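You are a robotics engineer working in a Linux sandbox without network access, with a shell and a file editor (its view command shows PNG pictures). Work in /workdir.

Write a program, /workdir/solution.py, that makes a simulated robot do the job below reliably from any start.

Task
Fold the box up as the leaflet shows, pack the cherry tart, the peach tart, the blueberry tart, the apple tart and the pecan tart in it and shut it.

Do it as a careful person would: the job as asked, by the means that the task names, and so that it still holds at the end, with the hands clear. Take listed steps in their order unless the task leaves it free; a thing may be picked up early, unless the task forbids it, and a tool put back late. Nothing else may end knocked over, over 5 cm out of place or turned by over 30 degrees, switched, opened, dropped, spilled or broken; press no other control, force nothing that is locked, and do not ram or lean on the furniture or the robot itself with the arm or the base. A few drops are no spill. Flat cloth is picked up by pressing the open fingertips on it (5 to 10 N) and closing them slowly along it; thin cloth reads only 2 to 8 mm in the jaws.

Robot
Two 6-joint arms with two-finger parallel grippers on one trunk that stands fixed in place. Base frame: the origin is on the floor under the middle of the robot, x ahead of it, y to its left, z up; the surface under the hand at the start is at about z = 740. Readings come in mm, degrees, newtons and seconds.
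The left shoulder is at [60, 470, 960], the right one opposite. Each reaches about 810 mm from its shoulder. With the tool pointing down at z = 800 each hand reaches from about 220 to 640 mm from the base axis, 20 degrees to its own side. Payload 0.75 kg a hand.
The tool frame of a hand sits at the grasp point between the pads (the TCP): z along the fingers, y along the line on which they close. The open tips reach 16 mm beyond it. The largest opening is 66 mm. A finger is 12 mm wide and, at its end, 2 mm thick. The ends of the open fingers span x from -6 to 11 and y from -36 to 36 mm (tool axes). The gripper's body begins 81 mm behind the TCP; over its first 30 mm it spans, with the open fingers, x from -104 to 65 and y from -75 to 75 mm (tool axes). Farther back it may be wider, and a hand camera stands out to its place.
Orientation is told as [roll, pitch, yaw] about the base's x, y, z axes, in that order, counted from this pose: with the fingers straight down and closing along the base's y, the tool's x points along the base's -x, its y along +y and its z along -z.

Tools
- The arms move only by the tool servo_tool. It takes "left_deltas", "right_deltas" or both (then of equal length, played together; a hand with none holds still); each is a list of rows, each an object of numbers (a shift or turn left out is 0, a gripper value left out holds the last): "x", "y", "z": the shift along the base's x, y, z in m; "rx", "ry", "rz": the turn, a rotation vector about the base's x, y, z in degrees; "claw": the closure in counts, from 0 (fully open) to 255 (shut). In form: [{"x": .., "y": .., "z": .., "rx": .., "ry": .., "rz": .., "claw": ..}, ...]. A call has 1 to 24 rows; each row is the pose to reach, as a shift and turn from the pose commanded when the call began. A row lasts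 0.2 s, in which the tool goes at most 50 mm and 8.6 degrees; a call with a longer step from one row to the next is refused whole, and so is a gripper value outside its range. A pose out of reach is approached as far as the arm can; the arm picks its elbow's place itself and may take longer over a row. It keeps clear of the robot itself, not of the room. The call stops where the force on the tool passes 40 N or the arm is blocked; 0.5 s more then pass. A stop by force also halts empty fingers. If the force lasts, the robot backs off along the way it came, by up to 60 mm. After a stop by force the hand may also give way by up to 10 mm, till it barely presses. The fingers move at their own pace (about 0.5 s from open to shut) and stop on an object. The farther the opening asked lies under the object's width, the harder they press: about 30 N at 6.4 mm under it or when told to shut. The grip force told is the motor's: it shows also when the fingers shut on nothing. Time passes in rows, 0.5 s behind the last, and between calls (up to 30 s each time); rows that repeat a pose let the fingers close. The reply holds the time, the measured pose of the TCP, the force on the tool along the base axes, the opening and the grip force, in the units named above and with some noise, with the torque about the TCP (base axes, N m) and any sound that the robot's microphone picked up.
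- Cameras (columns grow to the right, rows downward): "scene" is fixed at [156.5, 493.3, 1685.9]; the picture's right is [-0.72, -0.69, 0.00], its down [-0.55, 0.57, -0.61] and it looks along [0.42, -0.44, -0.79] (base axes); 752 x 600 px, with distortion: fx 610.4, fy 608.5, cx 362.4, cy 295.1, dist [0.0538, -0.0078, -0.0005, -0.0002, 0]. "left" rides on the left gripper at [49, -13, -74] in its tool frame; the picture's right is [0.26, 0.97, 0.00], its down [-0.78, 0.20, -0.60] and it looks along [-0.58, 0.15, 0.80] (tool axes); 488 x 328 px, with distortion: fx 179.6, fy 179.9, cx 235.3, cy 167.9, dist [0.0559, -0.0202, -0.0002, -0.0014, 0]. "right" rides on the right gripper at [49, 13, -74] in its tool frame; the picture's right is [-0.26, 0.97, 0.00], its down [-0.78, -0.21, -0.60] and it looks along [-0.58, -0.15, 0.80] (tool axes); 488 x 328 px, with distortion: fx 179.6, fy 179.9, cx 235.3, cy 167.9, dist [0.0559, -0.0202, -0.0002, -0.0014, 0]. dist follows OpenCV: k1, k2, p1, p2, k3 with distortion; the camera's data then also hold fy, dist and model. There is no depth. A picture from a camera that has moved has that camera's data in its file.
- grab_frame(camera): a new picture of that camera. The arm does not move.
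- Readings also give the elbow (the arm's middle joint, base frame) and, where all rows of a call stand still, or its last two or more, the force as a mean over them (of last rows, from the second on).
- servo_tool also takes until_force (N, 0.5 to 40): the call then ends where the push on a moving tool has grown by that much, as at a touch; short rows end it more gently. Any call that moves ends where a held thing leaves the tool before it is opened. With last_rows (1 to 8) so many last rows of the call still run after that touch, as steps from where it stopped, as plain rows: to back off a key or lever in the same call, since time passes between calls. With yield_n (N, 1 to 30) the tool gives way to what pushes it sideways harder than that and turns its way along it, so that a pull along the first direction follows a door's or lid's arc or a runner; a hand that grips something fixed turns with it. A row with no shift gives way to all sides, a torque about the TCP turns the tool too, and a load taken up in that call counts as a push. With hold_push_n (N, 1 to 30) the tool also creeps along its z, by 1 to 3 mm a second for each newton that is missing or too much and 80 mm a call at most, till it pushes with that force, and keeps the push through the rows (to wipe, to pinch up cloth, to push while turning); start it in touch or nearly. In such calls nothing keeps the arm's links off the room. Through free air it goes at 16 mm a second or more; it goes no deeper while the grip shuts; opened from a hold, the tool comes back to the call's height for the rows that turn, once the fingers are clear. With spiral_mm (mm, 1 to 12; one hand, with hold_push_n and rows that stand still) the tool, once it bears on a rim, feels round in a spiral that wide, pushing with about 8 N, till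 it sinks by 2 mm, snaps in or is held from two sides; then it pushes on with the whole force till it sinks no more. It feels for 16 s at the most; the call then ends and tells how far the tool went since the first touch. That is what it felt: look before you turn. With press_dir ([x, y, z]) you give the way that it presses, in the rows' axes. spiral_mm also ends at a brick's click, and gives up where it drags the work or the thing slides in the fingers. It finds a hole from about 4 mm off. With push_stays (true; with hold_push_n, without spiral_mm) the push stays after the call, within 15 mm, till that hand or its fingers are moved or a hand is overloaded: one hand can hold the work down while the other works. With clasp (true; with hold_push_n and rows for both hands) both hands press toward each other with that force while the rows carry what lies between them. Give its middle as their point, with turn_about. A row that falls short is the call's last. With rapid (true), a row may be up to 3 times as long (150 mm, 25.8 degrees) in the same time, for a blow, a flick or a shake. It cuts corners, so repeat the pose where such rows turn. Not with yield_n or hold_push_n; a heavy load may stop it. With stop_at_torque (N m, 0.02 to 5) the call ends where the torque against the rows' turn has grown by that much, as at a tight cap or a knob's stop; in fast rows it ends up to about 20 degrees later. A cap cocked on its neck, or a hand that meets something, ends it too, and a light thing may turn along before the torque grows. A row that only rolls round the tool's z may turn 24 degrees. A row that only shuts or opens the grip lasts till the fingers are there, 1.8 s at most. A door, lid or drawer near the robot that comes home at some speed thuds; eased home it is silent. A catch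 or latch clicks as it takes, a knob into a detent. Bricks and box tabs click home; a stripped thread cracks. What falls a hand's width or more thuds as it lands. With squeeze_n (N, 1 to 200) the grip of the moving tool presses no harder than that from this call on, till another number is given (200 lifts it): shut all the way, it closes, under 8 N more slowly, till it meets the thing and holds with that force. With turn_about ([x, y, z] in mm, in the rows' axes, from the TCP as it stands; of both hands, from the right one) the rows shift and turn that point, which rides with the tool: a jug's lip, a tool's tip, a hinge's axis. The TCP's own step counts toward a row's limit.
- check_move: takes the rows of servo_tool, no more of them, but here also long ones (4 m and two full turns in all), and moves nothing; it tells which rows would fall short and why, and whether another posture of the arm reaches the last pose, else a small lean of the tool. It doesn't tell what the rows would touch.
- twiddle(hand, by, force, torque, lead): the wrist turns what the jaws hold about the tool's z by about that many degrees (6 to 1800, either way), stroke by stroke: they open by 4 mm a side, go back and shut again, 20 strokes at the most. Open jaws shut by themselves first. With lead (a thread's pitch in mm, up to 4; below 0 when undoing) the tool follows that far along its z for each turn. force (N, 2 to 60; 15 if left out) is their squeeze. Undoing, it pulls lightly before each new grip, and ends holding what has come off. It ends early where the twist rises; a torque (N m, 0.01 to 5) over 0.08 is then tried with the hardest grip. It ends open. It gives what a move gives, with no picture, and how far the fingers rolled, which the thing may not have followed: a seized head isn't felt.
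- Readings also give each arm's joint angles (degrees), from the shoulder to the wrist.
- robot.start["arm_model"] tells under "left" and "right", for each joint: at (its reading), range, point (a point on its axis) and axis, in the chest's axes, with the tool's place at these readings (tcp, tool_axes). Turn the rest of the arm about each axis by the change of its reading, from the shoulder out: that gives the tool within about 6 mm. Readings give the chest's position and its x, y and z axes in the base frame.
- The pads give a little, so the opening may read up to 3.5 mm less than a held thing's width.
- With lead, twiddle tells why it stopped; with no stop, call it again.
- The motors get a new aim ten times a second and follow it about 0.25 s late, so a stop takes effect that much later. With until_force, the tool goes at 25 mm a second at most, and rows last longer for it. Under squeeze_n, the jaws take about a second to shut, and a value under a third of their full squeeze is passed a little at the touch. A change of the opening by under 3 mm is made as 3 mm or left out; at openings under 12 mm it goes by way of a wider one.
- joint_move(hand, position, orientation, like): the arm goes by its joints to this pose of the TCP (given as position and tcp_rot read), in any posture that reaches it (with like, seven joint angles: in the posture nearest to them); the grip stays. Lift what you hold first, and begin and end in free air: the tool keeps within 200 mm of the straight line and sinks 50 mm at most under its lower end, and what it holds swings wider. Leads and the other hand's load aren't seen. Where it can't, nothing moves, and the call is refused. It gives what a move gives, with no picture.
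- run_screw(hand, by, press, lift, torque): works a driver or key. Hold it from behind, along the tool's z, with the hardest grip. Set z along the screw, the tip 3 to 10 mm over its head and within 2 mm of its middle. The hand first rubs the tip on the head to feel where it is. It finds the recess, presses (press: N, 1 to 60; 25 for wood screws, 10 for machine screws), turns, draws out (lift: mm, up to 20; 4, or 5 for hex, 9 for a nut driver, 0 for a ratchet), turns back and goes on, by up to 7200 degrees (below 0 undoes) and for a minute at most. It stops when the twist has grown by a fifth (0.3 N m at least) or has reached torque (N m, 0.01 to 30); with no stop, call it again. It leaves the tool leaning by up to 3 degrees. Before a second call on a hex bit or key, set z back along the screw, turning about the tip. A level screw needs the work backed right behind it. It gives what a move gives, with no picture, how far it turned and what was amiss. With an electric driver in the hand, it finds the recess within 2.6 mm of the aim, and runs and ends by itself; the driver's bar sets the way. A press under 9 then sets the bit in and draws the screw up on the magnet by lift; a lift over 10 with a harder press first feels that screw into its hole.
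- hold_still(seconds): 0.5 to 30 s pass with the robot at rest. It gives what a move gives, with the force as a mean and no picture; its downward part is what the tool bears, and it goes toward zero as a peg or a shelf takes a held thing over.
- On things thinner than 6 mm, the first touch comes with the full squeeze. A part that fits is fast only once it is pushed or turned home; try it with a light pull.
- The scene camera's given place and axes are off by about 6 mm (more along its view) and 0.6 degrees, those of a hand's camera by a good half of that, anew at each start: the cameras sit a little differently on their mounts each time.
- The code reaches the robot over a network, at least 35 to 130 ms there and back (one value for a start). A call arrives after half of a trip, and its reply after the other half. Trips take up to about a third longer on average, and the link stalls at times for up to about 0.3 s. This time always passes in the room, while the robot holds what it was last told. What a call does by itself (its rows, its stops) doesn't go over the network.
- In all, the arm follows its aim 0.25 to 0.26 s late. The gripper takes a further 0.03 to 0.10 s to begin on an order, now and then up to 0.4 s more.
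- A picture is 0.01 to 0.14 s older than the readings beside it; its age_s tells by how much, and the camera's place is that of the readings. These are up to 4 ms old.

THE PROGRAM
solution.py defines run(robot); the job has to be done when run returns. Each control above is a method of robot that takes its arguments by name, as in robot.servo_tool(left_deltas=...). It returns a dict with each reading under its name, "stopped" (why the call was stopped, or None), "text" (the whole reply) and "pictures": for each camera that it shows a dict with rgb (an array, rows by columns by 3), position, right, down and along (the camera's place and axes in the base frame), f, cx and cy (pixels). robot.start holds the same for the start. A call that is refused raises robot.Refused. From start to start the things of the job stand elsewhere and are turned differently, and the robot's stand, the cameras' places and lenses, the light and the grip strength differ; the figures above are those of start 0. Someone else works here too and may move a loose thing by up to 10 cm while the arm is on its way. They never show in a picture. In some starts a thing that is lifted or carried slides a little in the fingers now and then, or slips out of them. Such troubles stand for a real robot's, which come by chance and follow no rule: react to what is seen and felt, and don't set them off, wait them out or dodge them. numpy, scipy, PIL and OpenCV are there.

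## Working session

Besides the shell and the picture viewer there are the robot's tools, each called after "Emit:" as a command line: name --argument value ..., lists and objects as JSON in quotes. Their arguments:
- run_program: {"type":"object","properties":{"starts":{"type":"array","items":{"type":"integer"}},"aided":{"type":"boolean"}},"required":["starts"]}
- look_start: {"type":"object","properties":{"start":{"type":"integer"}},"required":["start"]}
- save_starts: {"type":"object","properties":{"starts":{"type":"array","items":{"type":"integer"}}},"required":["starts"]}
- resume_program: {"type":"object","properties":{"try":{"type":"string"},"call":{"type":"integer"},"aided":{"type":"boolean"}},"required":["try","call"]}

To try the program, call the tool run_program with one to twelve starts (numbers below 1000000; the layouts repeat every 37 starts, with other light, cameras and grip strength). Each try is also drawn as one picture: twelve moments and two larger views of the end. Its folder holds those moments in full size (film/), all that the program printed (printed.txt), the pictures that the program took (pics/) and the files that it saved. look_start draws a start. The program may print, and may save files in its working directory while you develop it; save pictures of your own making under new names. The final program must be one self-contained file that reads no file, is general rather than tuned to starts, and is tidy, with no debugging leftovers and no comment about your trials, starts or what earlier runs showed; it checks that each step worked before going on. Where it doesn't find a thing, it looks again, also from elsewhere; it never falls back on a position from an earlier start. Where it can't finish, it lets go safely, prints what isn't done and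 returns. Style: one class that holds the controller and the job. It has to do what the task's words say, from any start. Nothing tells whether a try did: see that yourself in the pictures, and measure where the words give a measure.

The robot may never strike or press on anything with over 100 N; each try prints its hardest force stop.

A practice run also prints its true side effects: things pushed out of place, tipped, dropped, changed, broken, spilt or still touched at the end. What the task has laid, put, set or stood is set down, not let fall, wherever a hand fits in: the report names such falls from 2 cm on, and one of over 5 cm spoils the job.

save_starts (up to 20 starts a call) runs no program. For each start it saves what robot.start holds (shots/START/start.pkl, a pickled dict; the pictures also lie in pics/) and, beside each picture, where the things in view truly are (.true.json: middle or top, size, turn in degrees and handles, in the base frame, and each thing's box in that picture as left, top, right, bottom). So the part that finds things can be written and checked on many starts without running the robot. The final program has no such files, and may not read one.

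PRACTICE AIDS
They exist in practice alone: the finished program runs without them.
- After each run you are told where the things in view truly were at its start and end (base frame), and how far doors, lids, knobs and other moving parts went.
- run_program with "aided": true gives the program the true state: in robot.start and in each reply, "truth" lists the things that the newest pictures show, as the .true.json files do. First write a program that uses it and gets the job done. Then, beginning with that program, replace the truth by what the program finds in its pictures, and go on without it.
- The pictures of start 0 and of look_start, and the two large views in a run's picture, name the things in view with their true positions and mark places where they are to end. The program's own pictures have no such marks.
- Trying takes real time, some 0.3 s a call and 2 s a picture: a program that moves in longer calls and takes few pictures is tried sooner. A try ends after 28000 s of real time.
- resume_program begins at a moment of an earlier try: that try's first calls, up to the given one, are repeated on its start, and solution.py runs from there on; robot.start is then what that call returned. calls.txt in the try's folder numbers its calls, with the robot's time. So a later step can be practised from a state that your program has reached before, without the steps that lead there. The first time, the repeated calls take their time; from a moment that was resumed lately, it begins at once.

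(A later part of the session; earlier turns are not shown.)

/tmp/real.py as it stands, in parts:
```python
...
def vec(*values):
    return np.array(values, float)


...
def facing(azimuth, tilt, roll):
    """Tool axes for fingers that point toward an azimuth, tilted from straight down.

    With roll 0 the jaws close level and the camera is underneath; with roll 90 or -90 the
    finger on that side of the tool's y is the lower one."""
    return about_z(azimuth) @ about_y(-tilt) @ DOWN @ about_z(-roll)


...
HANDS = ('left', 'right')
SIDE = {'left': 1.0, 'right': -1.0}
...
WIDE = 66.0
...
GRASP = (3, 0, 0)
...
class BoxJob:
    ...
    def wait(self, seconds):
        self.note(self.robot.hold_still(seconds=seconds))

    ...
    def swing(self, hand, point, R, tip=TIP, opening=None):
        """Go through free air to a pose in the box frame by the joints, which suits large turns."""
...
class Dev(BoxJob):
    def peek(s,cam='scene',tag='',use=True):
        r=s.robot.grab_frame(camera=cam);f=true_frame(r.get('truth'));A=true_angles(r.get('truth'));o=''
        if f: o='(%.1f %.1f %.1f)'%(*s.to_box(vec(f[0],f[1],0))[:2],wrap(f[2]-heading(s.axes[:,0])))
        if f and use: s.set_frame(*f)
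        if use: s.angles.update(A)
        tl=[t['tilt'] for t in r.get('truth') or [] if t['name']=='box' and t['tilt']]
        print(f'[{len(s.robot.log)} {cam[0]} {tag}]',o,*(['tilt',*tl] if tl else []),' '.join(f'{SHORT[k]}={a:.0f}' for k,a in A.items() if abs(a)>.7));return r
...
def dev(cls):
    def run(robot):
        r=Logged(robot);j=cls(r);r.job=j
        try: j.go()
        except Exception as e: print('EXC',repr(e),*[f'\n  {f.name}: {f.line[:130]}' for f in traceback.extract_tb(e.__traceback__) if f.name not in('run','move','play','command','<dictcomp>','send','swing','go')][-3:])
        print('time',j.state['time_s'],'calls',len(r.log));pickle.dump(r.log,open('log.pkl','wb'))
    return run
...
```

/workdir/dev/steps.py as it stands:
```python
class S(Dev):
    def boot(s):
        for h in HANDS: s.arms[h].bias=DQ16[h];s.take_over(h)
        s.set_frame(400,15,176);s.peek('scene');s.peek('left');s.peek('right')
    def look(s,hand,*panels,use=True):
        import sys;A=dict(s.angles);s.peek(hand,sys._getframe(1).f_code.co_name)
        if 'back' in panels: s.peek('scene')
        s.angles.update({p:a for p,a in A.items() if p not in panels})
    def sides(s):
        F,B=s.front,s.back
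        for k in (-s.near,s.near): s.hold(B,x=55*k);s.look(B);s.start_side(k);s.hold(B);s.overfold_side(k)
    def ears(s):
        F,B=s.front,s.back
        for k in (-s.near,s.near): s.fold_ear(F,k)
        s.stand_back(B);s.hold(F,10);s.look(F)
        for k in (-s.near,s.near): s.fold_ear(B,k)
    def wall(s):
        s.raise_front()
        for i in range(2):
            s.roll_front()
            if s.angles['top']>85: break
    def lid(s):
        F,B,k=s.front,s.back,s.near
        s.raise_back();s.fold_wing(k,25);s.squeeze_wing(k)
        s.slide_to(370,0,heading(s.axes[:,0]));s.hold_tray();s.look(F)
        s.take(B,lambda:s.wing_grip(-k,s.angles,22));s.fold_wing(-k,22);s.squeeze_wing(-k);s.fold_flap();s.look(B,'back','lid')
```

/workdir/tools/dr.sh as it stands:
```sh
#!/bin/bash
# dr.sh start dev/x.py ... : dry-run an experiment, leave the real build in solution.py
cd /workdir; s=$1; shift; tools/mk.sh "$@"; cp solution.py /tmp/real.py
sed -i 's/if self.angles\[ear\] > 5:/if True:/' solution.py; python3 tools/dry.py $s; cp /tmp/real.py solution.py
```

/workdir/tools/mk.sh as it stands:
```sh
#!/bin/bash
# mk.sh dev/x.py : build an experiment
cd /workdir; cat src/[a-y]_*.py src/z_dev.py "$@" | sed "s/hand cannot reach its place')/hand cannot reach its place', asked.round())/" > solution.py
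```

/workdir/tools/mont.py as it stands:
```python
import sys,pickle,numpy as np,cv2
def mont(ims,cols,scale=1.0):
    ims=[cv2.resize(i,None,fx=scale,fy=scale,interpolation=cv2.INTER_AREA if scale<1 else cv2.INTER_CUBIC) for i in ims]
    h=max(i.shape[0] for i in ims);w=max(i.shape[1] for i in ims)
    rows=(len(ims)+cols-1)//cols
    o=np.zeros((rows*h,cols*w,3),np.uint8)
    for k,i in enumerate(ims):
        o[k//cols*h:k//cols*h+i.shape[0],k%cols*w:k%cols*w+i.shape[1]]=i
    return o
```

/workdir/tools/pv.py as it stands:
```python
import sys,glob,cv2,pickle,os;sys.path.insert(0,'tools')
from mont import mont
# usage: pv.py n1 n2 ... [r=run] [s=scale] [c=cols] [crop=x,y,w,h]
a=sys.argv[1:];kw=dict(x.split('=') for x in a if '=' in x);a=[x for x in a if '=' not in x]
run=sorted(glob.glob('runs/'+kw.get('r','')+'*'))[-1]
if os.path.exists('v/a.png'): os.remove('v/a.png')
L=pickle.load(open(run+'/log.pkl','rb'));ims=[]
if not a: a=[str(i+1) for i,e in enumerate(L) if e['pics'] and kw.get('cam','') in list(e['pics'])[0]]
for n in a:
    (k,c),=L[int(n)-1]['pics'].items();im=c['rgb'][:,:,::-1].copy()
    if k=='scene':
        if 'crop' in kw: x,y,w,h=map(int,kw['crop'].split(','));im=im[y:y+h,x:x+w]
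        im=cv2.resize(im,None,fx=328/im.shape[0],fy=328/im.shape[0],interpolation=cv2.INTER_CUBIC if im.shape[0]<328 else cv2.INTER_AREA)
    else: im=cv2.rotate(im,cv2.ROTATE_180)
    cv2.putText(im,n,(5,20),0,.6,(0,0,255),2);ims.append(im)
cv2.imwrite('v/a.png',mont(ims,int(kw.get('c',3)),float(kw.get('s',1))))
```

```bash
cd /workdir; grep -v '^\[' runs/058*/out.txt; python3 tools/pv.py r=058 c=6 s=0.55
```

```text
#26 r  goal [-159.5  600.4   20. ] err [ 2.  -0.2 -2.4] F [ 0 -1  2] op 66.0
#28 r  goal [-159.5  600.4   20. ] err [ 2.2  0.9 -4.3] F [ 4 -1  2] op 44.9
in hand [-0.8  0.8  5.5] 1.8
#33 r  goal [ 0.  0. 80.] err [ 4.  -2.   2.1] F [-1 -1  2] op 44.5
in hand [ 2.3 -6.   3.9]
#35 r  goal [ 0.   0.  14.5] err [ 4.6 -0.8 -0.8] F [-1 -1  2] op 44.6
at [ 6.4 -6.  18. ]
left [ 6.4 -6.  13. ]
#46 r  goal [-135.5  514.2   20. ] err [-0.3  1.3 -0.9] F [0 0 2] op 65.5
#48 r  goal [-135.5  514.2   20. ] err [-0.1  1.9 -2.1] F [-1  0  2] op 47.2
in hand [0.5 0.1 2.7] 2.7
#53 r  goal [-38.  46.  80.] err [ 0.5 -0.7 -0.3] F [-1 -1  2] op 46.1
in hand [ 2.1 -3.3  1.3]
#55 r  goal [-38.   46.   14.5] err [ 2.6  0.3 -2.8] F [1 1 1] op 46.1
at [-33.3  43.9  13. ]
left [-33.3  43.9  13. ]
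#66 r  goal [-102.4  430.6   20. ] err [ 0.3  1.7 -0.5] F [0 0 2] op 66.0
#68 r  goal [-102.4  430.6   20. ] err [ 1.   2.  -1.8] F [-1  0  2] op 46.4
in hand [-1.  -0.6  2.9] 1.5
#73 r  goal [38. 46. 80.] err [ 2.5 -1.1 -1. ] F [-1 -1  1] op 46.3
in hand [ 2.1 -4.5  2. ]
#75 r  goal [38.  46.  14.5] err [ 1.  -0.3 -0.9] F [-1 -2  2] op 46.3
at [41.6 40.4 16. ]
left [44.7 42.3 13. ]
#87 l  goal [-118.4 -405.6   20. ] err [-0.   1.2 -0. ] F [-1  0  3] op 66.0
#89 l  goal [-118.4 -405.6   20. ] err [ 1.1  1.  -1.7] F [ 0 -1  2] op 46.1
in hand [ 0.7 -0.6  2. ] 2.0
#94 l  goal [-38. -46.  80.] err [0.5 2.7 1.1] F [-2  1  2] op 45.0
in hand [-0.9 -0.6  2.9]
#96 l  goal [-38.  -46.   14.5] err [1.9 1.5 1.1] F [-1  1  1] op 45.0
at [-36.5 -45.   19. ]
left [-36.5 -45.   13. ]
#107 l  goal [ -85.4 -494.2   20. ] err [-0.  -1.5  1.1] F [-1  0  2] op 66.0
#109 l  goal [ -85.4 -494.2   20. ] err [ 2.1 -1.2 -1.6] F [ 0 -1  3] op 46.1
in hand [-0.3 -0.3  2.4] 2.3
#114 l  goal [ 38. -46.  80.] err [ 1.8  1.7 -1.1] F [0 0 2] op 46.1
in hand [-1.2 -0.2  3.1]
#116 l  goal [ 38.  -46.   14.5] err [2.  1.5 0.3] F [0 2 2] op 46.1
at [ 39.7 -43.6  18. ]
left [ 40.6 -44.6  13. ]
time 748.0 calls 128
```

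View /workdir/v/a.png

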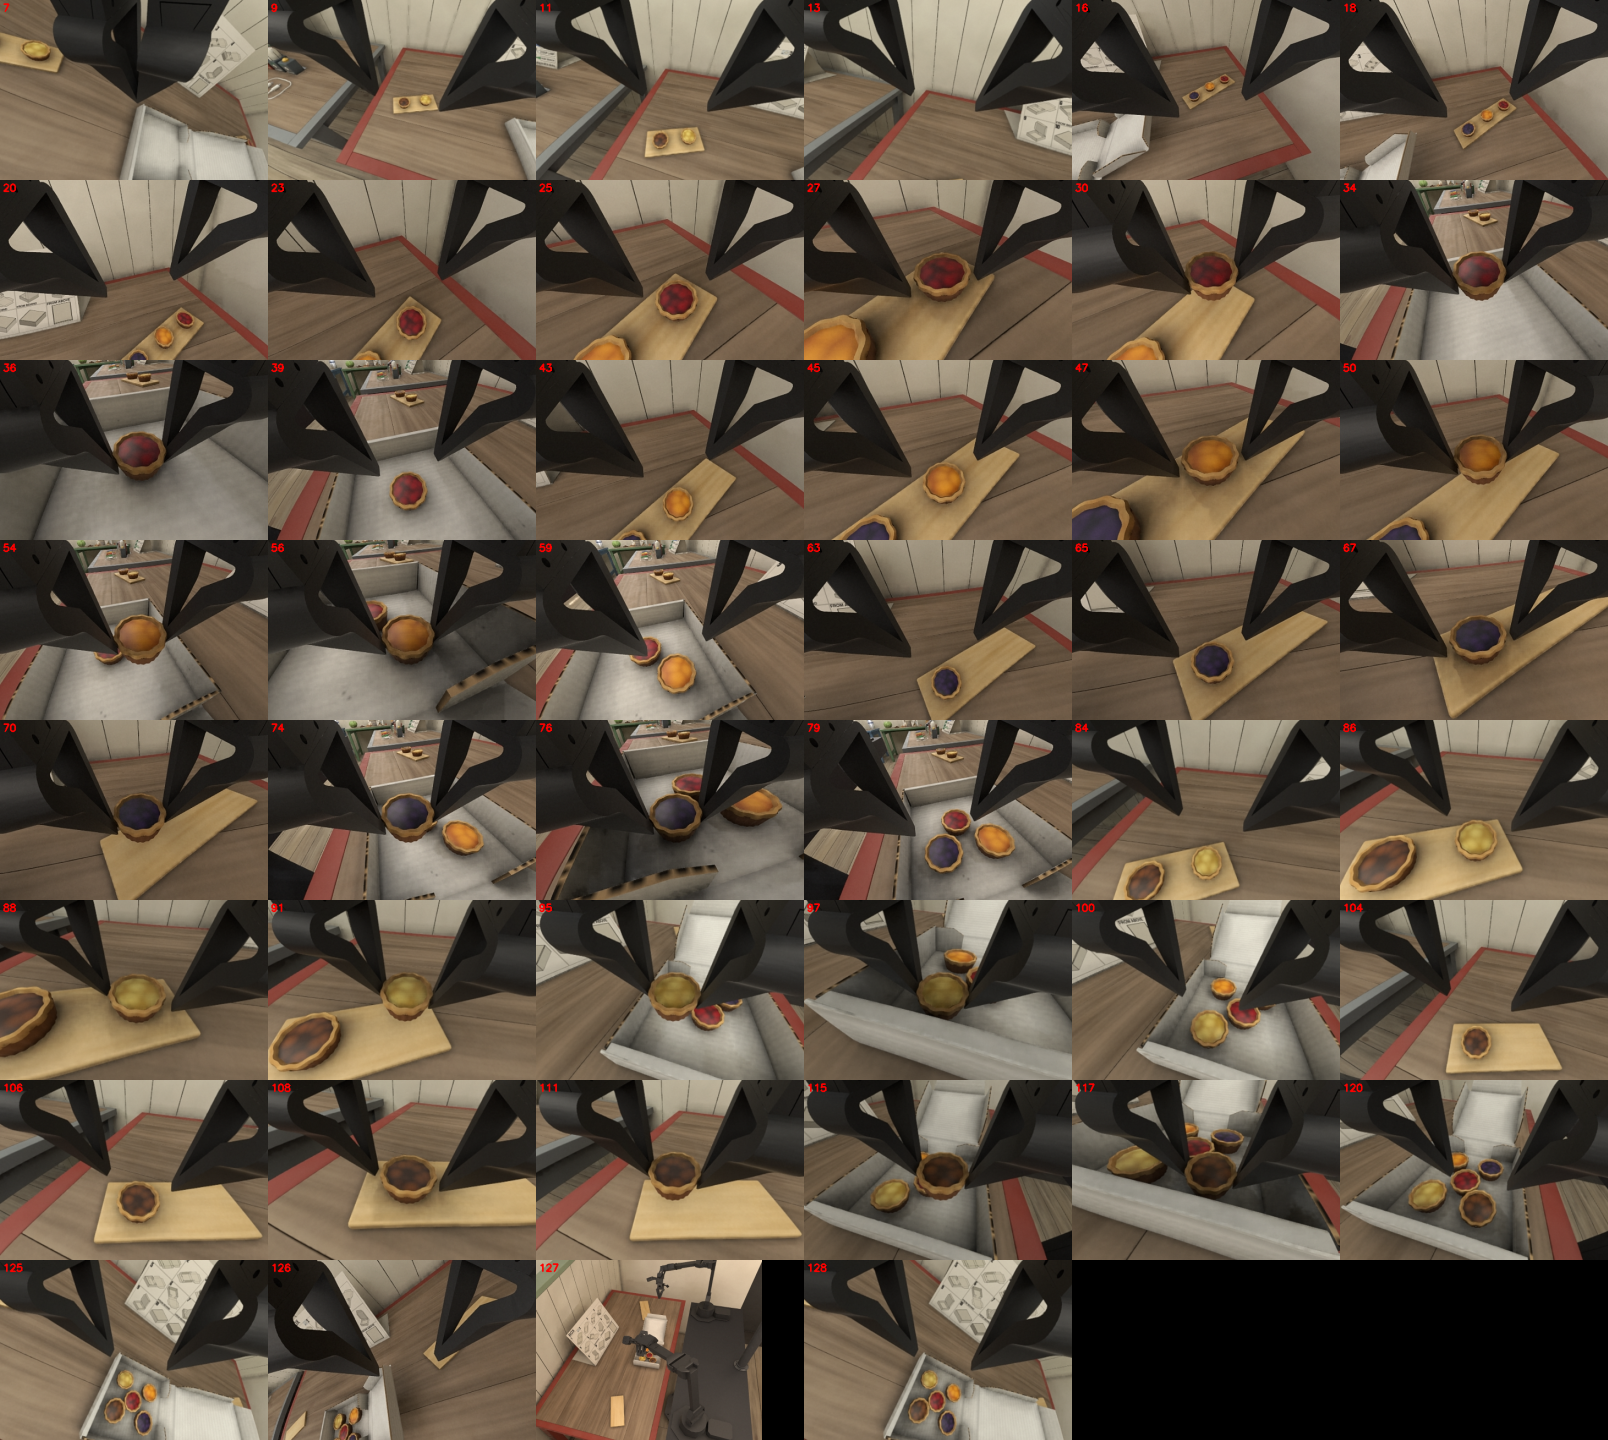

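```bash
cd /workdir
cat > dev/f6.py <<'E'
class E(S):
    def view(s,h,x,y,az,tilt,roll,dist):
        k=SIDE[h];R=facing(az*k,tilt,roll*k);s.swing(h,vec(x,y*k,0)-dist*R[:,2],R,GRASP,WIDE)
    def go(s):
        for i,v in enumerate(((330,450,0,5,0,320),(480,450,0,12,0,320),(370,170,0,5,0,320),(400,120,-90,35,0,170),(340,150,-90,50,90,150),(470,160,-90,10,90,100),(430,170,-45,20,-30,130))):
            for h in HANDS: s.view(h,*v)
            s.wait(0.5)
            for c in HANDS+('scene',)*(i in(0,2,4)): s.peek(c,use=False)
run=dev(E)
E
for n in 16 4 8; do ZL=40 tools/dr.sh $n dev/steps.py dev/f6.py; done
```

```text
calls 40 time 49
calls 40 time 50
calls 40 time 51
```

Emit:
run_program --starts '[16,4,8]' --aided true

```text
start 16: the program ran to its end; ended at 56 s after 40 calls; force stops 0; side effects: none; picture: runs/059_start16/film.png
truly, at the start (base frame, mm): box middle [349.0, 18.0, 741.0], turned 176.0 degrees; cherry tart middle [596.0, -591.0, 760.0], turned 21.0 degrees; box inside top [349.0, 17.0, 743.0], turned 176.0 degrees; peach tart middle [568.0, -506.0, 760.0], turned 61.0 degrees; blueberry tart middle [531.0, -424.0, 760.0], turned 101.0 degrees; apple tart middle [508.0, 412.0, 760.0], turned 141.0 degrees; pecan tart middle [471.0, 499.0, 760.0], turned -179.0 degrees; box front wall middle [357.0, 139.0, 741.0], turned to -0.0 degrees (shut 90.0, open 0.0); box wall top middle [359.0, 166.0, 741.0], turned to -0.0 degrees (shut 90.0, open 0.0); box inner wall middle [361.0, 193.0, 741.0], turned to 0.0 degrees (shut 90.0, open 0.0); box right front ear middle [242.0, 149.0, 741.0], turned to -0.0 degrees (shut 90.0, open 0.0); box right side middle [233.0, 26.0, 741.0], turned to 0.0 degrees (shut 90.0, open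 0.0); box left front ear middle [472.0, 133.0, 741.0], turned to -0.0 degrees (shut 90.0, open 0.0); box left side middle [464.0, 10.0, 741.0], turned to 0.0 degrees (shut 90.0, open 0.0); box back wall middle [340.0, -102.0, 741.0], turned to -0.0 degrees (shut 90.0, open 0.0); box lid flap middle [325.0, -328.0, 741.0], turned to 0.0 degrees (shut 90.0, open 0.0)
truly, at the end (base frame, mm): box middle [349.0, 18.0, 741.0], turned 176.0 degrees; cherry tart middle [596.0, -591.0, 760.0], turned 21.0 degrees; peach tart middle [568.0, -506.0, 760.0], turned 61.0 degrees; blueberry tart middle [531.0, -424.0, 760.0], turned 101.0 degrees; apple tart middle [508.0, 412.0, 760.0], turned 141.0 degrees; pecan tart middle [471.0, 499.0, 760.0], turned -179.0 degrees; box inner wall middle [361.0, 193.0, 741.0], turned to 0.0 degrees (shut 90.0, open 0.0); box wall top middle [359.0, 166.0, 741.0], turned to -0.0 degrees (shut 90.0, open 0.0); box left lid wing middle [438.0, -228.0, 741.0], turned to 0.0 degrees (shut 90.0, open 0.0); box lid middle [332.0, -217.0, 741.0], turned to 0.0 degrees (shut 90.0, open 0.0); box front wall middle [357.0, 139.0, 741.0], turned to -0.0 degrees (shut 90.0, open 0.0); box left front ear middle [472.0, 133.0, 741.0], turned to -0.0 degrees (shut 90.0, open 0.0); box left back ear middle [456.0, -109.0, 741.0], turned to 0.0 degrees (shut 90.0, open 0.0); box back wall middle [340.0, -102.0, 741.0], turned to -0.0 degrees (shut 90.0, open 0.0); box lid flap middle [325.0, -328.0, 741.0], turned to 0.0 degrees (shut 90.0, open 0.0); box right front ear middle [242.0, 149.0, 741.0], turned to -0.0 degrees (shut 90.0, open 0.0)
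truly, parts that move: box front wall turns from 90 (shut) to 0 (open) degrees: -0 at the start, -0 to -0 on the way, -0 at the end; box wall top turns from 90 (shut) to 0 (open) degrees: -0 at the start, -0 to -0 on the way, -0 at the end; box inner wall turns from 90 (shut) to 0 (open) degrees: 0 at the start, 0 to 0 on the way, 0 at the end; box right front ear turns from 90 (shut) to 0 (open) degrees: -0 at the start, -0 to -0 on the way, -0 at the end; box right side turns from 90 (shut) to 0 (open) degrees: 0 at the start, 0 to 0 on the way, 0 at the end; box left front ear turns from 90 (shut) to 0 (open) degrees: -0 at the start, -0 to -0 on the way, -0 at the end; box left side turns from 90 (shut) to 0 (open) degrees: 0 at the start, 0 to 0 on the way, 0 at the end; box back wall turns from 90 (shut) to 0 (open) degrees: -0 at the start, -0 to -0 on the way, -0 at the end

start 4: the program ran to its end; ended at 56 s after 40 calls; force stops 0; side effects: none; picture: runs/059_start4/film.png
truly, at the start (base frame, mm): box middle [361.0, -12.0, 741.0], turned -10.0 degrees; cherry tart middle [308.0, -324.0, 760.0], turned -79.0 degrees; box inside top [361.0, -10.0, 743.0], turned -10.0 degrees; peach tart middle [397.0, -311.0, 760.0], turned -39.0 degrees; blueberry tart middle [484.0, -289.0, 760.0], turned 1.0 degrees; apple tart middle [308.0, 472.0, 760.0], turned 84.0 degrees; pecan tart middle [359.0, 551.0, 760.0], turned 124.0 degrees; box front wall middle [341.0, -131.0, 741.0], turned to -0.0 degrees (shut 90.0, open 0.0); box wall top middle [336.0, -158.0, 741.0], turned to -0.0 degrees (shut 90.0, open 0.0); box right front ear middle [455.0, -152.0, 741.0], turned to -0.0 degrees (shut 90.0, open 0.0); box inner wall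 middle [332.0, -184.0, 741.0], turned to 0.0 degrees (shut 90.0, open 0.0); box right side middle [475.0, -31.0, 741.0], turned to 0.0 degrees (shut 90.0, open 0.0); cooling board middle [396.0, -308.0, 745.0], turned -79.0 degrees; box left front ear middle [227.0, -113.0, 741.0], turned to -0.0 degrees (shut 90.0, open 0.0); box left back ear middle [267.0, 126.0, 741.0], turned to 0.0 degrees (shut 90.0, open 0.0); box back wall middle [381.0, 107.0, 741.0], turned to -0.0 degrees (shut 90.0, open 0.0)
truly, at the end (base frame, mm): box middle [361.0, -12.0, 741.0], turned -10.0 degrees; cherry tart middle [308.0, -324.0, 760.0], turned -79.0 degrees; box inside top [361.0, -10.0, 743.0], turned -10.0 degrees; peach tart middle [397.0, -311.0, 760.0], turned -39.0 degrees; blueberry tart middle [484.0, -289.0, 760.0], turned 1.0 degrees; apple tart middle [308.0, 472.0, 760.0], turned 84.0 degrees; pecan tart middle [359.0, 551.0, 760.0], turned 124.0 degrees; box lid middle [401.0, 221.0, 741.0], turned to 0.0 degrees (shut 90.0, open 0.0); box inner wall middle [332.0, -184.0, 741.0], turned to 0.0 degrees (shut 90.0, open 0.0); box right front ear middle [455.0, -152.0, 741.0], turned to -0.0 degrees (shut 90.0, open 0.0); box wall top middle [336.0, -158.0, 741.0], turned to -0.0 degrees (shut 90.0, open 0.0); box front wall middle [341.0, -131.0, 741.0], turned to -0.0 degrees (shut 90.0, open 0.0); box back wall middle [381.0, 107.0, 741.0], turned to -0.0 degrees (shut 90.0, open 0.0); cooling board middle [396.0, -308.0, 745.0], turned -79.0 degrees; box right lid wing middle [505.0, 207.0, 741.0], turned to 0.0 degrees (shut 90.0, open 0.0); box left lid wing middle [297.0, 242.0, 741.0], turned to 0.0 degrees (shut 90.0, open 0.0)
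truly, parts that move: box front wall turns from 90 (shut) to 0 (open) degrees: -0 at the start, -0 to -0 on the way, -0 at the end; box wall top turns from 90 (shut) to 0 (open) degrees: -0 at the start, -0 to -0 on the way, -0 at the end; box right front ear turns from 90 (shut) to 0 (open) degrees: -0 at the start, -0 to -0 on the way, -0 at the end; box inner wall turns from 90 (shut) to 0 (open) degrees: 0 at the start, 0 to 0 on the way, 0 at the end; box right side turns from 90 (shut) to 0 (open) degrees: 0 at the start, 0 to 0 on the way, 0 at the end; box left front ear turns from 90 (shut) to 0 (open) degrees: -0 at the start, -0 to -0 on the way, -0 at the end; box left back ear turns from 90 (shut) to 0 (open) degrees: 0 at the start, 0 to 0 on the way, 0 at the end; box back wall turns from 90 (shut) to 0 (open) degrees: -0 at the start, -0 to -0 on the way, -0 at the end

start 8: the program ran to its end; ended at 56 s after 40 calls; force stops 0; side effects: none; picture: runs/059_start8/film.png
truly, at the start (base frame, mm): box middle [432.0, 175.0, 741.0], turned 172.0 degrees; cherry tart middle [541.0, -274.0, 760.0], turned 101.0 degrees; box inside top [432.0, 173.0, 743.0], turned 172.0 degrees; peach tart middle [451.0, -287.0, 760.0], turned 141.0 degrees; blueberry tart middle [364.0, -308.0, 760.0], turned -179.0 degrees; apple tart middle [578.0, 480.0, 760.0], turned -140.0 degrees; pecan tart middle [487.0, 459.0, 760.0], turned -100.0 degrees; box lid middle [400.0, -59.0, 741.0], turned to 0.0 degrees (shut 90.0, open 0.0); box right lid wing middle [295.0, -48.0, 741.0], turned to 0.0 degrees (shut 90.0, open 0.0); box lid flap middle [385.0, -169.0, 741.0], turned to 0.0 degrees (shut 90.0, open 0.0); box back wall middle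 [416.0, 55.0, 741.0], turned to -0.0 degrees (shut 90.0, open 0.0); box right back ear middle [301.0, 71.0, 741.0], turned to 0.0 degrees (shut 90.0, open 0.0); box left lid wing middle [504.0, -77.0, 741.0], turned to 0.0 degrees (shut 90.0, open 0.0); box right side middle [317.0, 190.0, 741.0], turned to 0.0 degrees (shut 90.0, open 0.0); box left back ear middle [530.0, 40.0, 741.0], turned to 0.0 degrees (shut 90.0, open 0.0); box right front ear middle [334.0, 312.0, 741.0], turned to -0.0 degrees (shut 90.0, open 0.0)
truly, at the end (base frame, mm): box middle [432.0, 175.0, 741.0], turned 172.0 degrees; cherry tart middle [541.0, -274.0, 760.0], turned 101.0 degrees; box inside top [432.0, 173.0, 743.0], turned 172.0 degrees; peach tart middle [451.0, -287.0, 760.0], turned 141.0 degrees; blueberry tart middle [364.0, -308.0, 760.0], turned -179.0 degrees; apple tart middle [578.0, 480.0, 760.0], turned -140.0 degrees; pecan tart middle [487.0, 459.0, 760.0], turned -100.0 degrees; box lid flap middle [385.0, -169.0, 741.0], turned to 0.0 degrees (shut 90.0, open 0.0); box right side middle [317.0, 190.0, 741.0], turned to 0.0 degrees (shut 90.0, open 0.0); cooling board middle [452.0, -290.0, 745.0], turned 101.0 degrees; box front wall middle [448.0, 294.0, 741.0], turned to -0.0 degrees (shut 90.0, open 0.0); box right front ear middle [334.0, 312.0, 741.0], turned to -0.0 degrees (shut 90.0, open 0.0); box wall top middle [452.0, 322.0, 741.0], turned to -0.0 degrees (shut 90.0, open 0.0); box lid middle [400.0, -59.0, 741.0], turned to 0.0 degrees (shut 90.0, open 0.0); box back wall middle [416.0, 55.0, 741.0], turned to -0.0 degrees (shut 90.0, open 0.0); box left side middle [546.0, 159.0, 741.0], turned to 0.0 degrees (shut 90.0, open 0.0)
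truly, parts that move: box lid turns from 90 (shut) to 0 (open) degrees: 0 at the start, 0 to 0 on the way, 0 at the end; box right lid wing turns from 90 (shut) to 0 (open) degrees: 0 at the start, 0 to 0 on the way, 0 at the end; box lid flap turns from 90 (shut) to 0 (open) degrees: 0 at the start, 0 to 0 on the way, 0 at the end; box back wall turns from 90 (shut) to 0 (open) degrees: -0 at the start, -0 to -0 on the way, -0 at the end; box right back ear turns from 90 (shut) to 0 (open) degrees: 0 at the start, 0 to 0 on the way, 0 at the end; box left lid wing turns from 90 (shut) to 0 (open) degrees: 0 at the start, 0 to 0 on the way, 0 at the end; box right side turns from 90 (shut) to 0 (open) degrees: 0 at the start, 0 to 0 on the way, 0 at the end; box left back ear turns from 90 (shut) to 0 (open) degrees: 0 at the start, 0 to 0 on the way, 0 at the end
```

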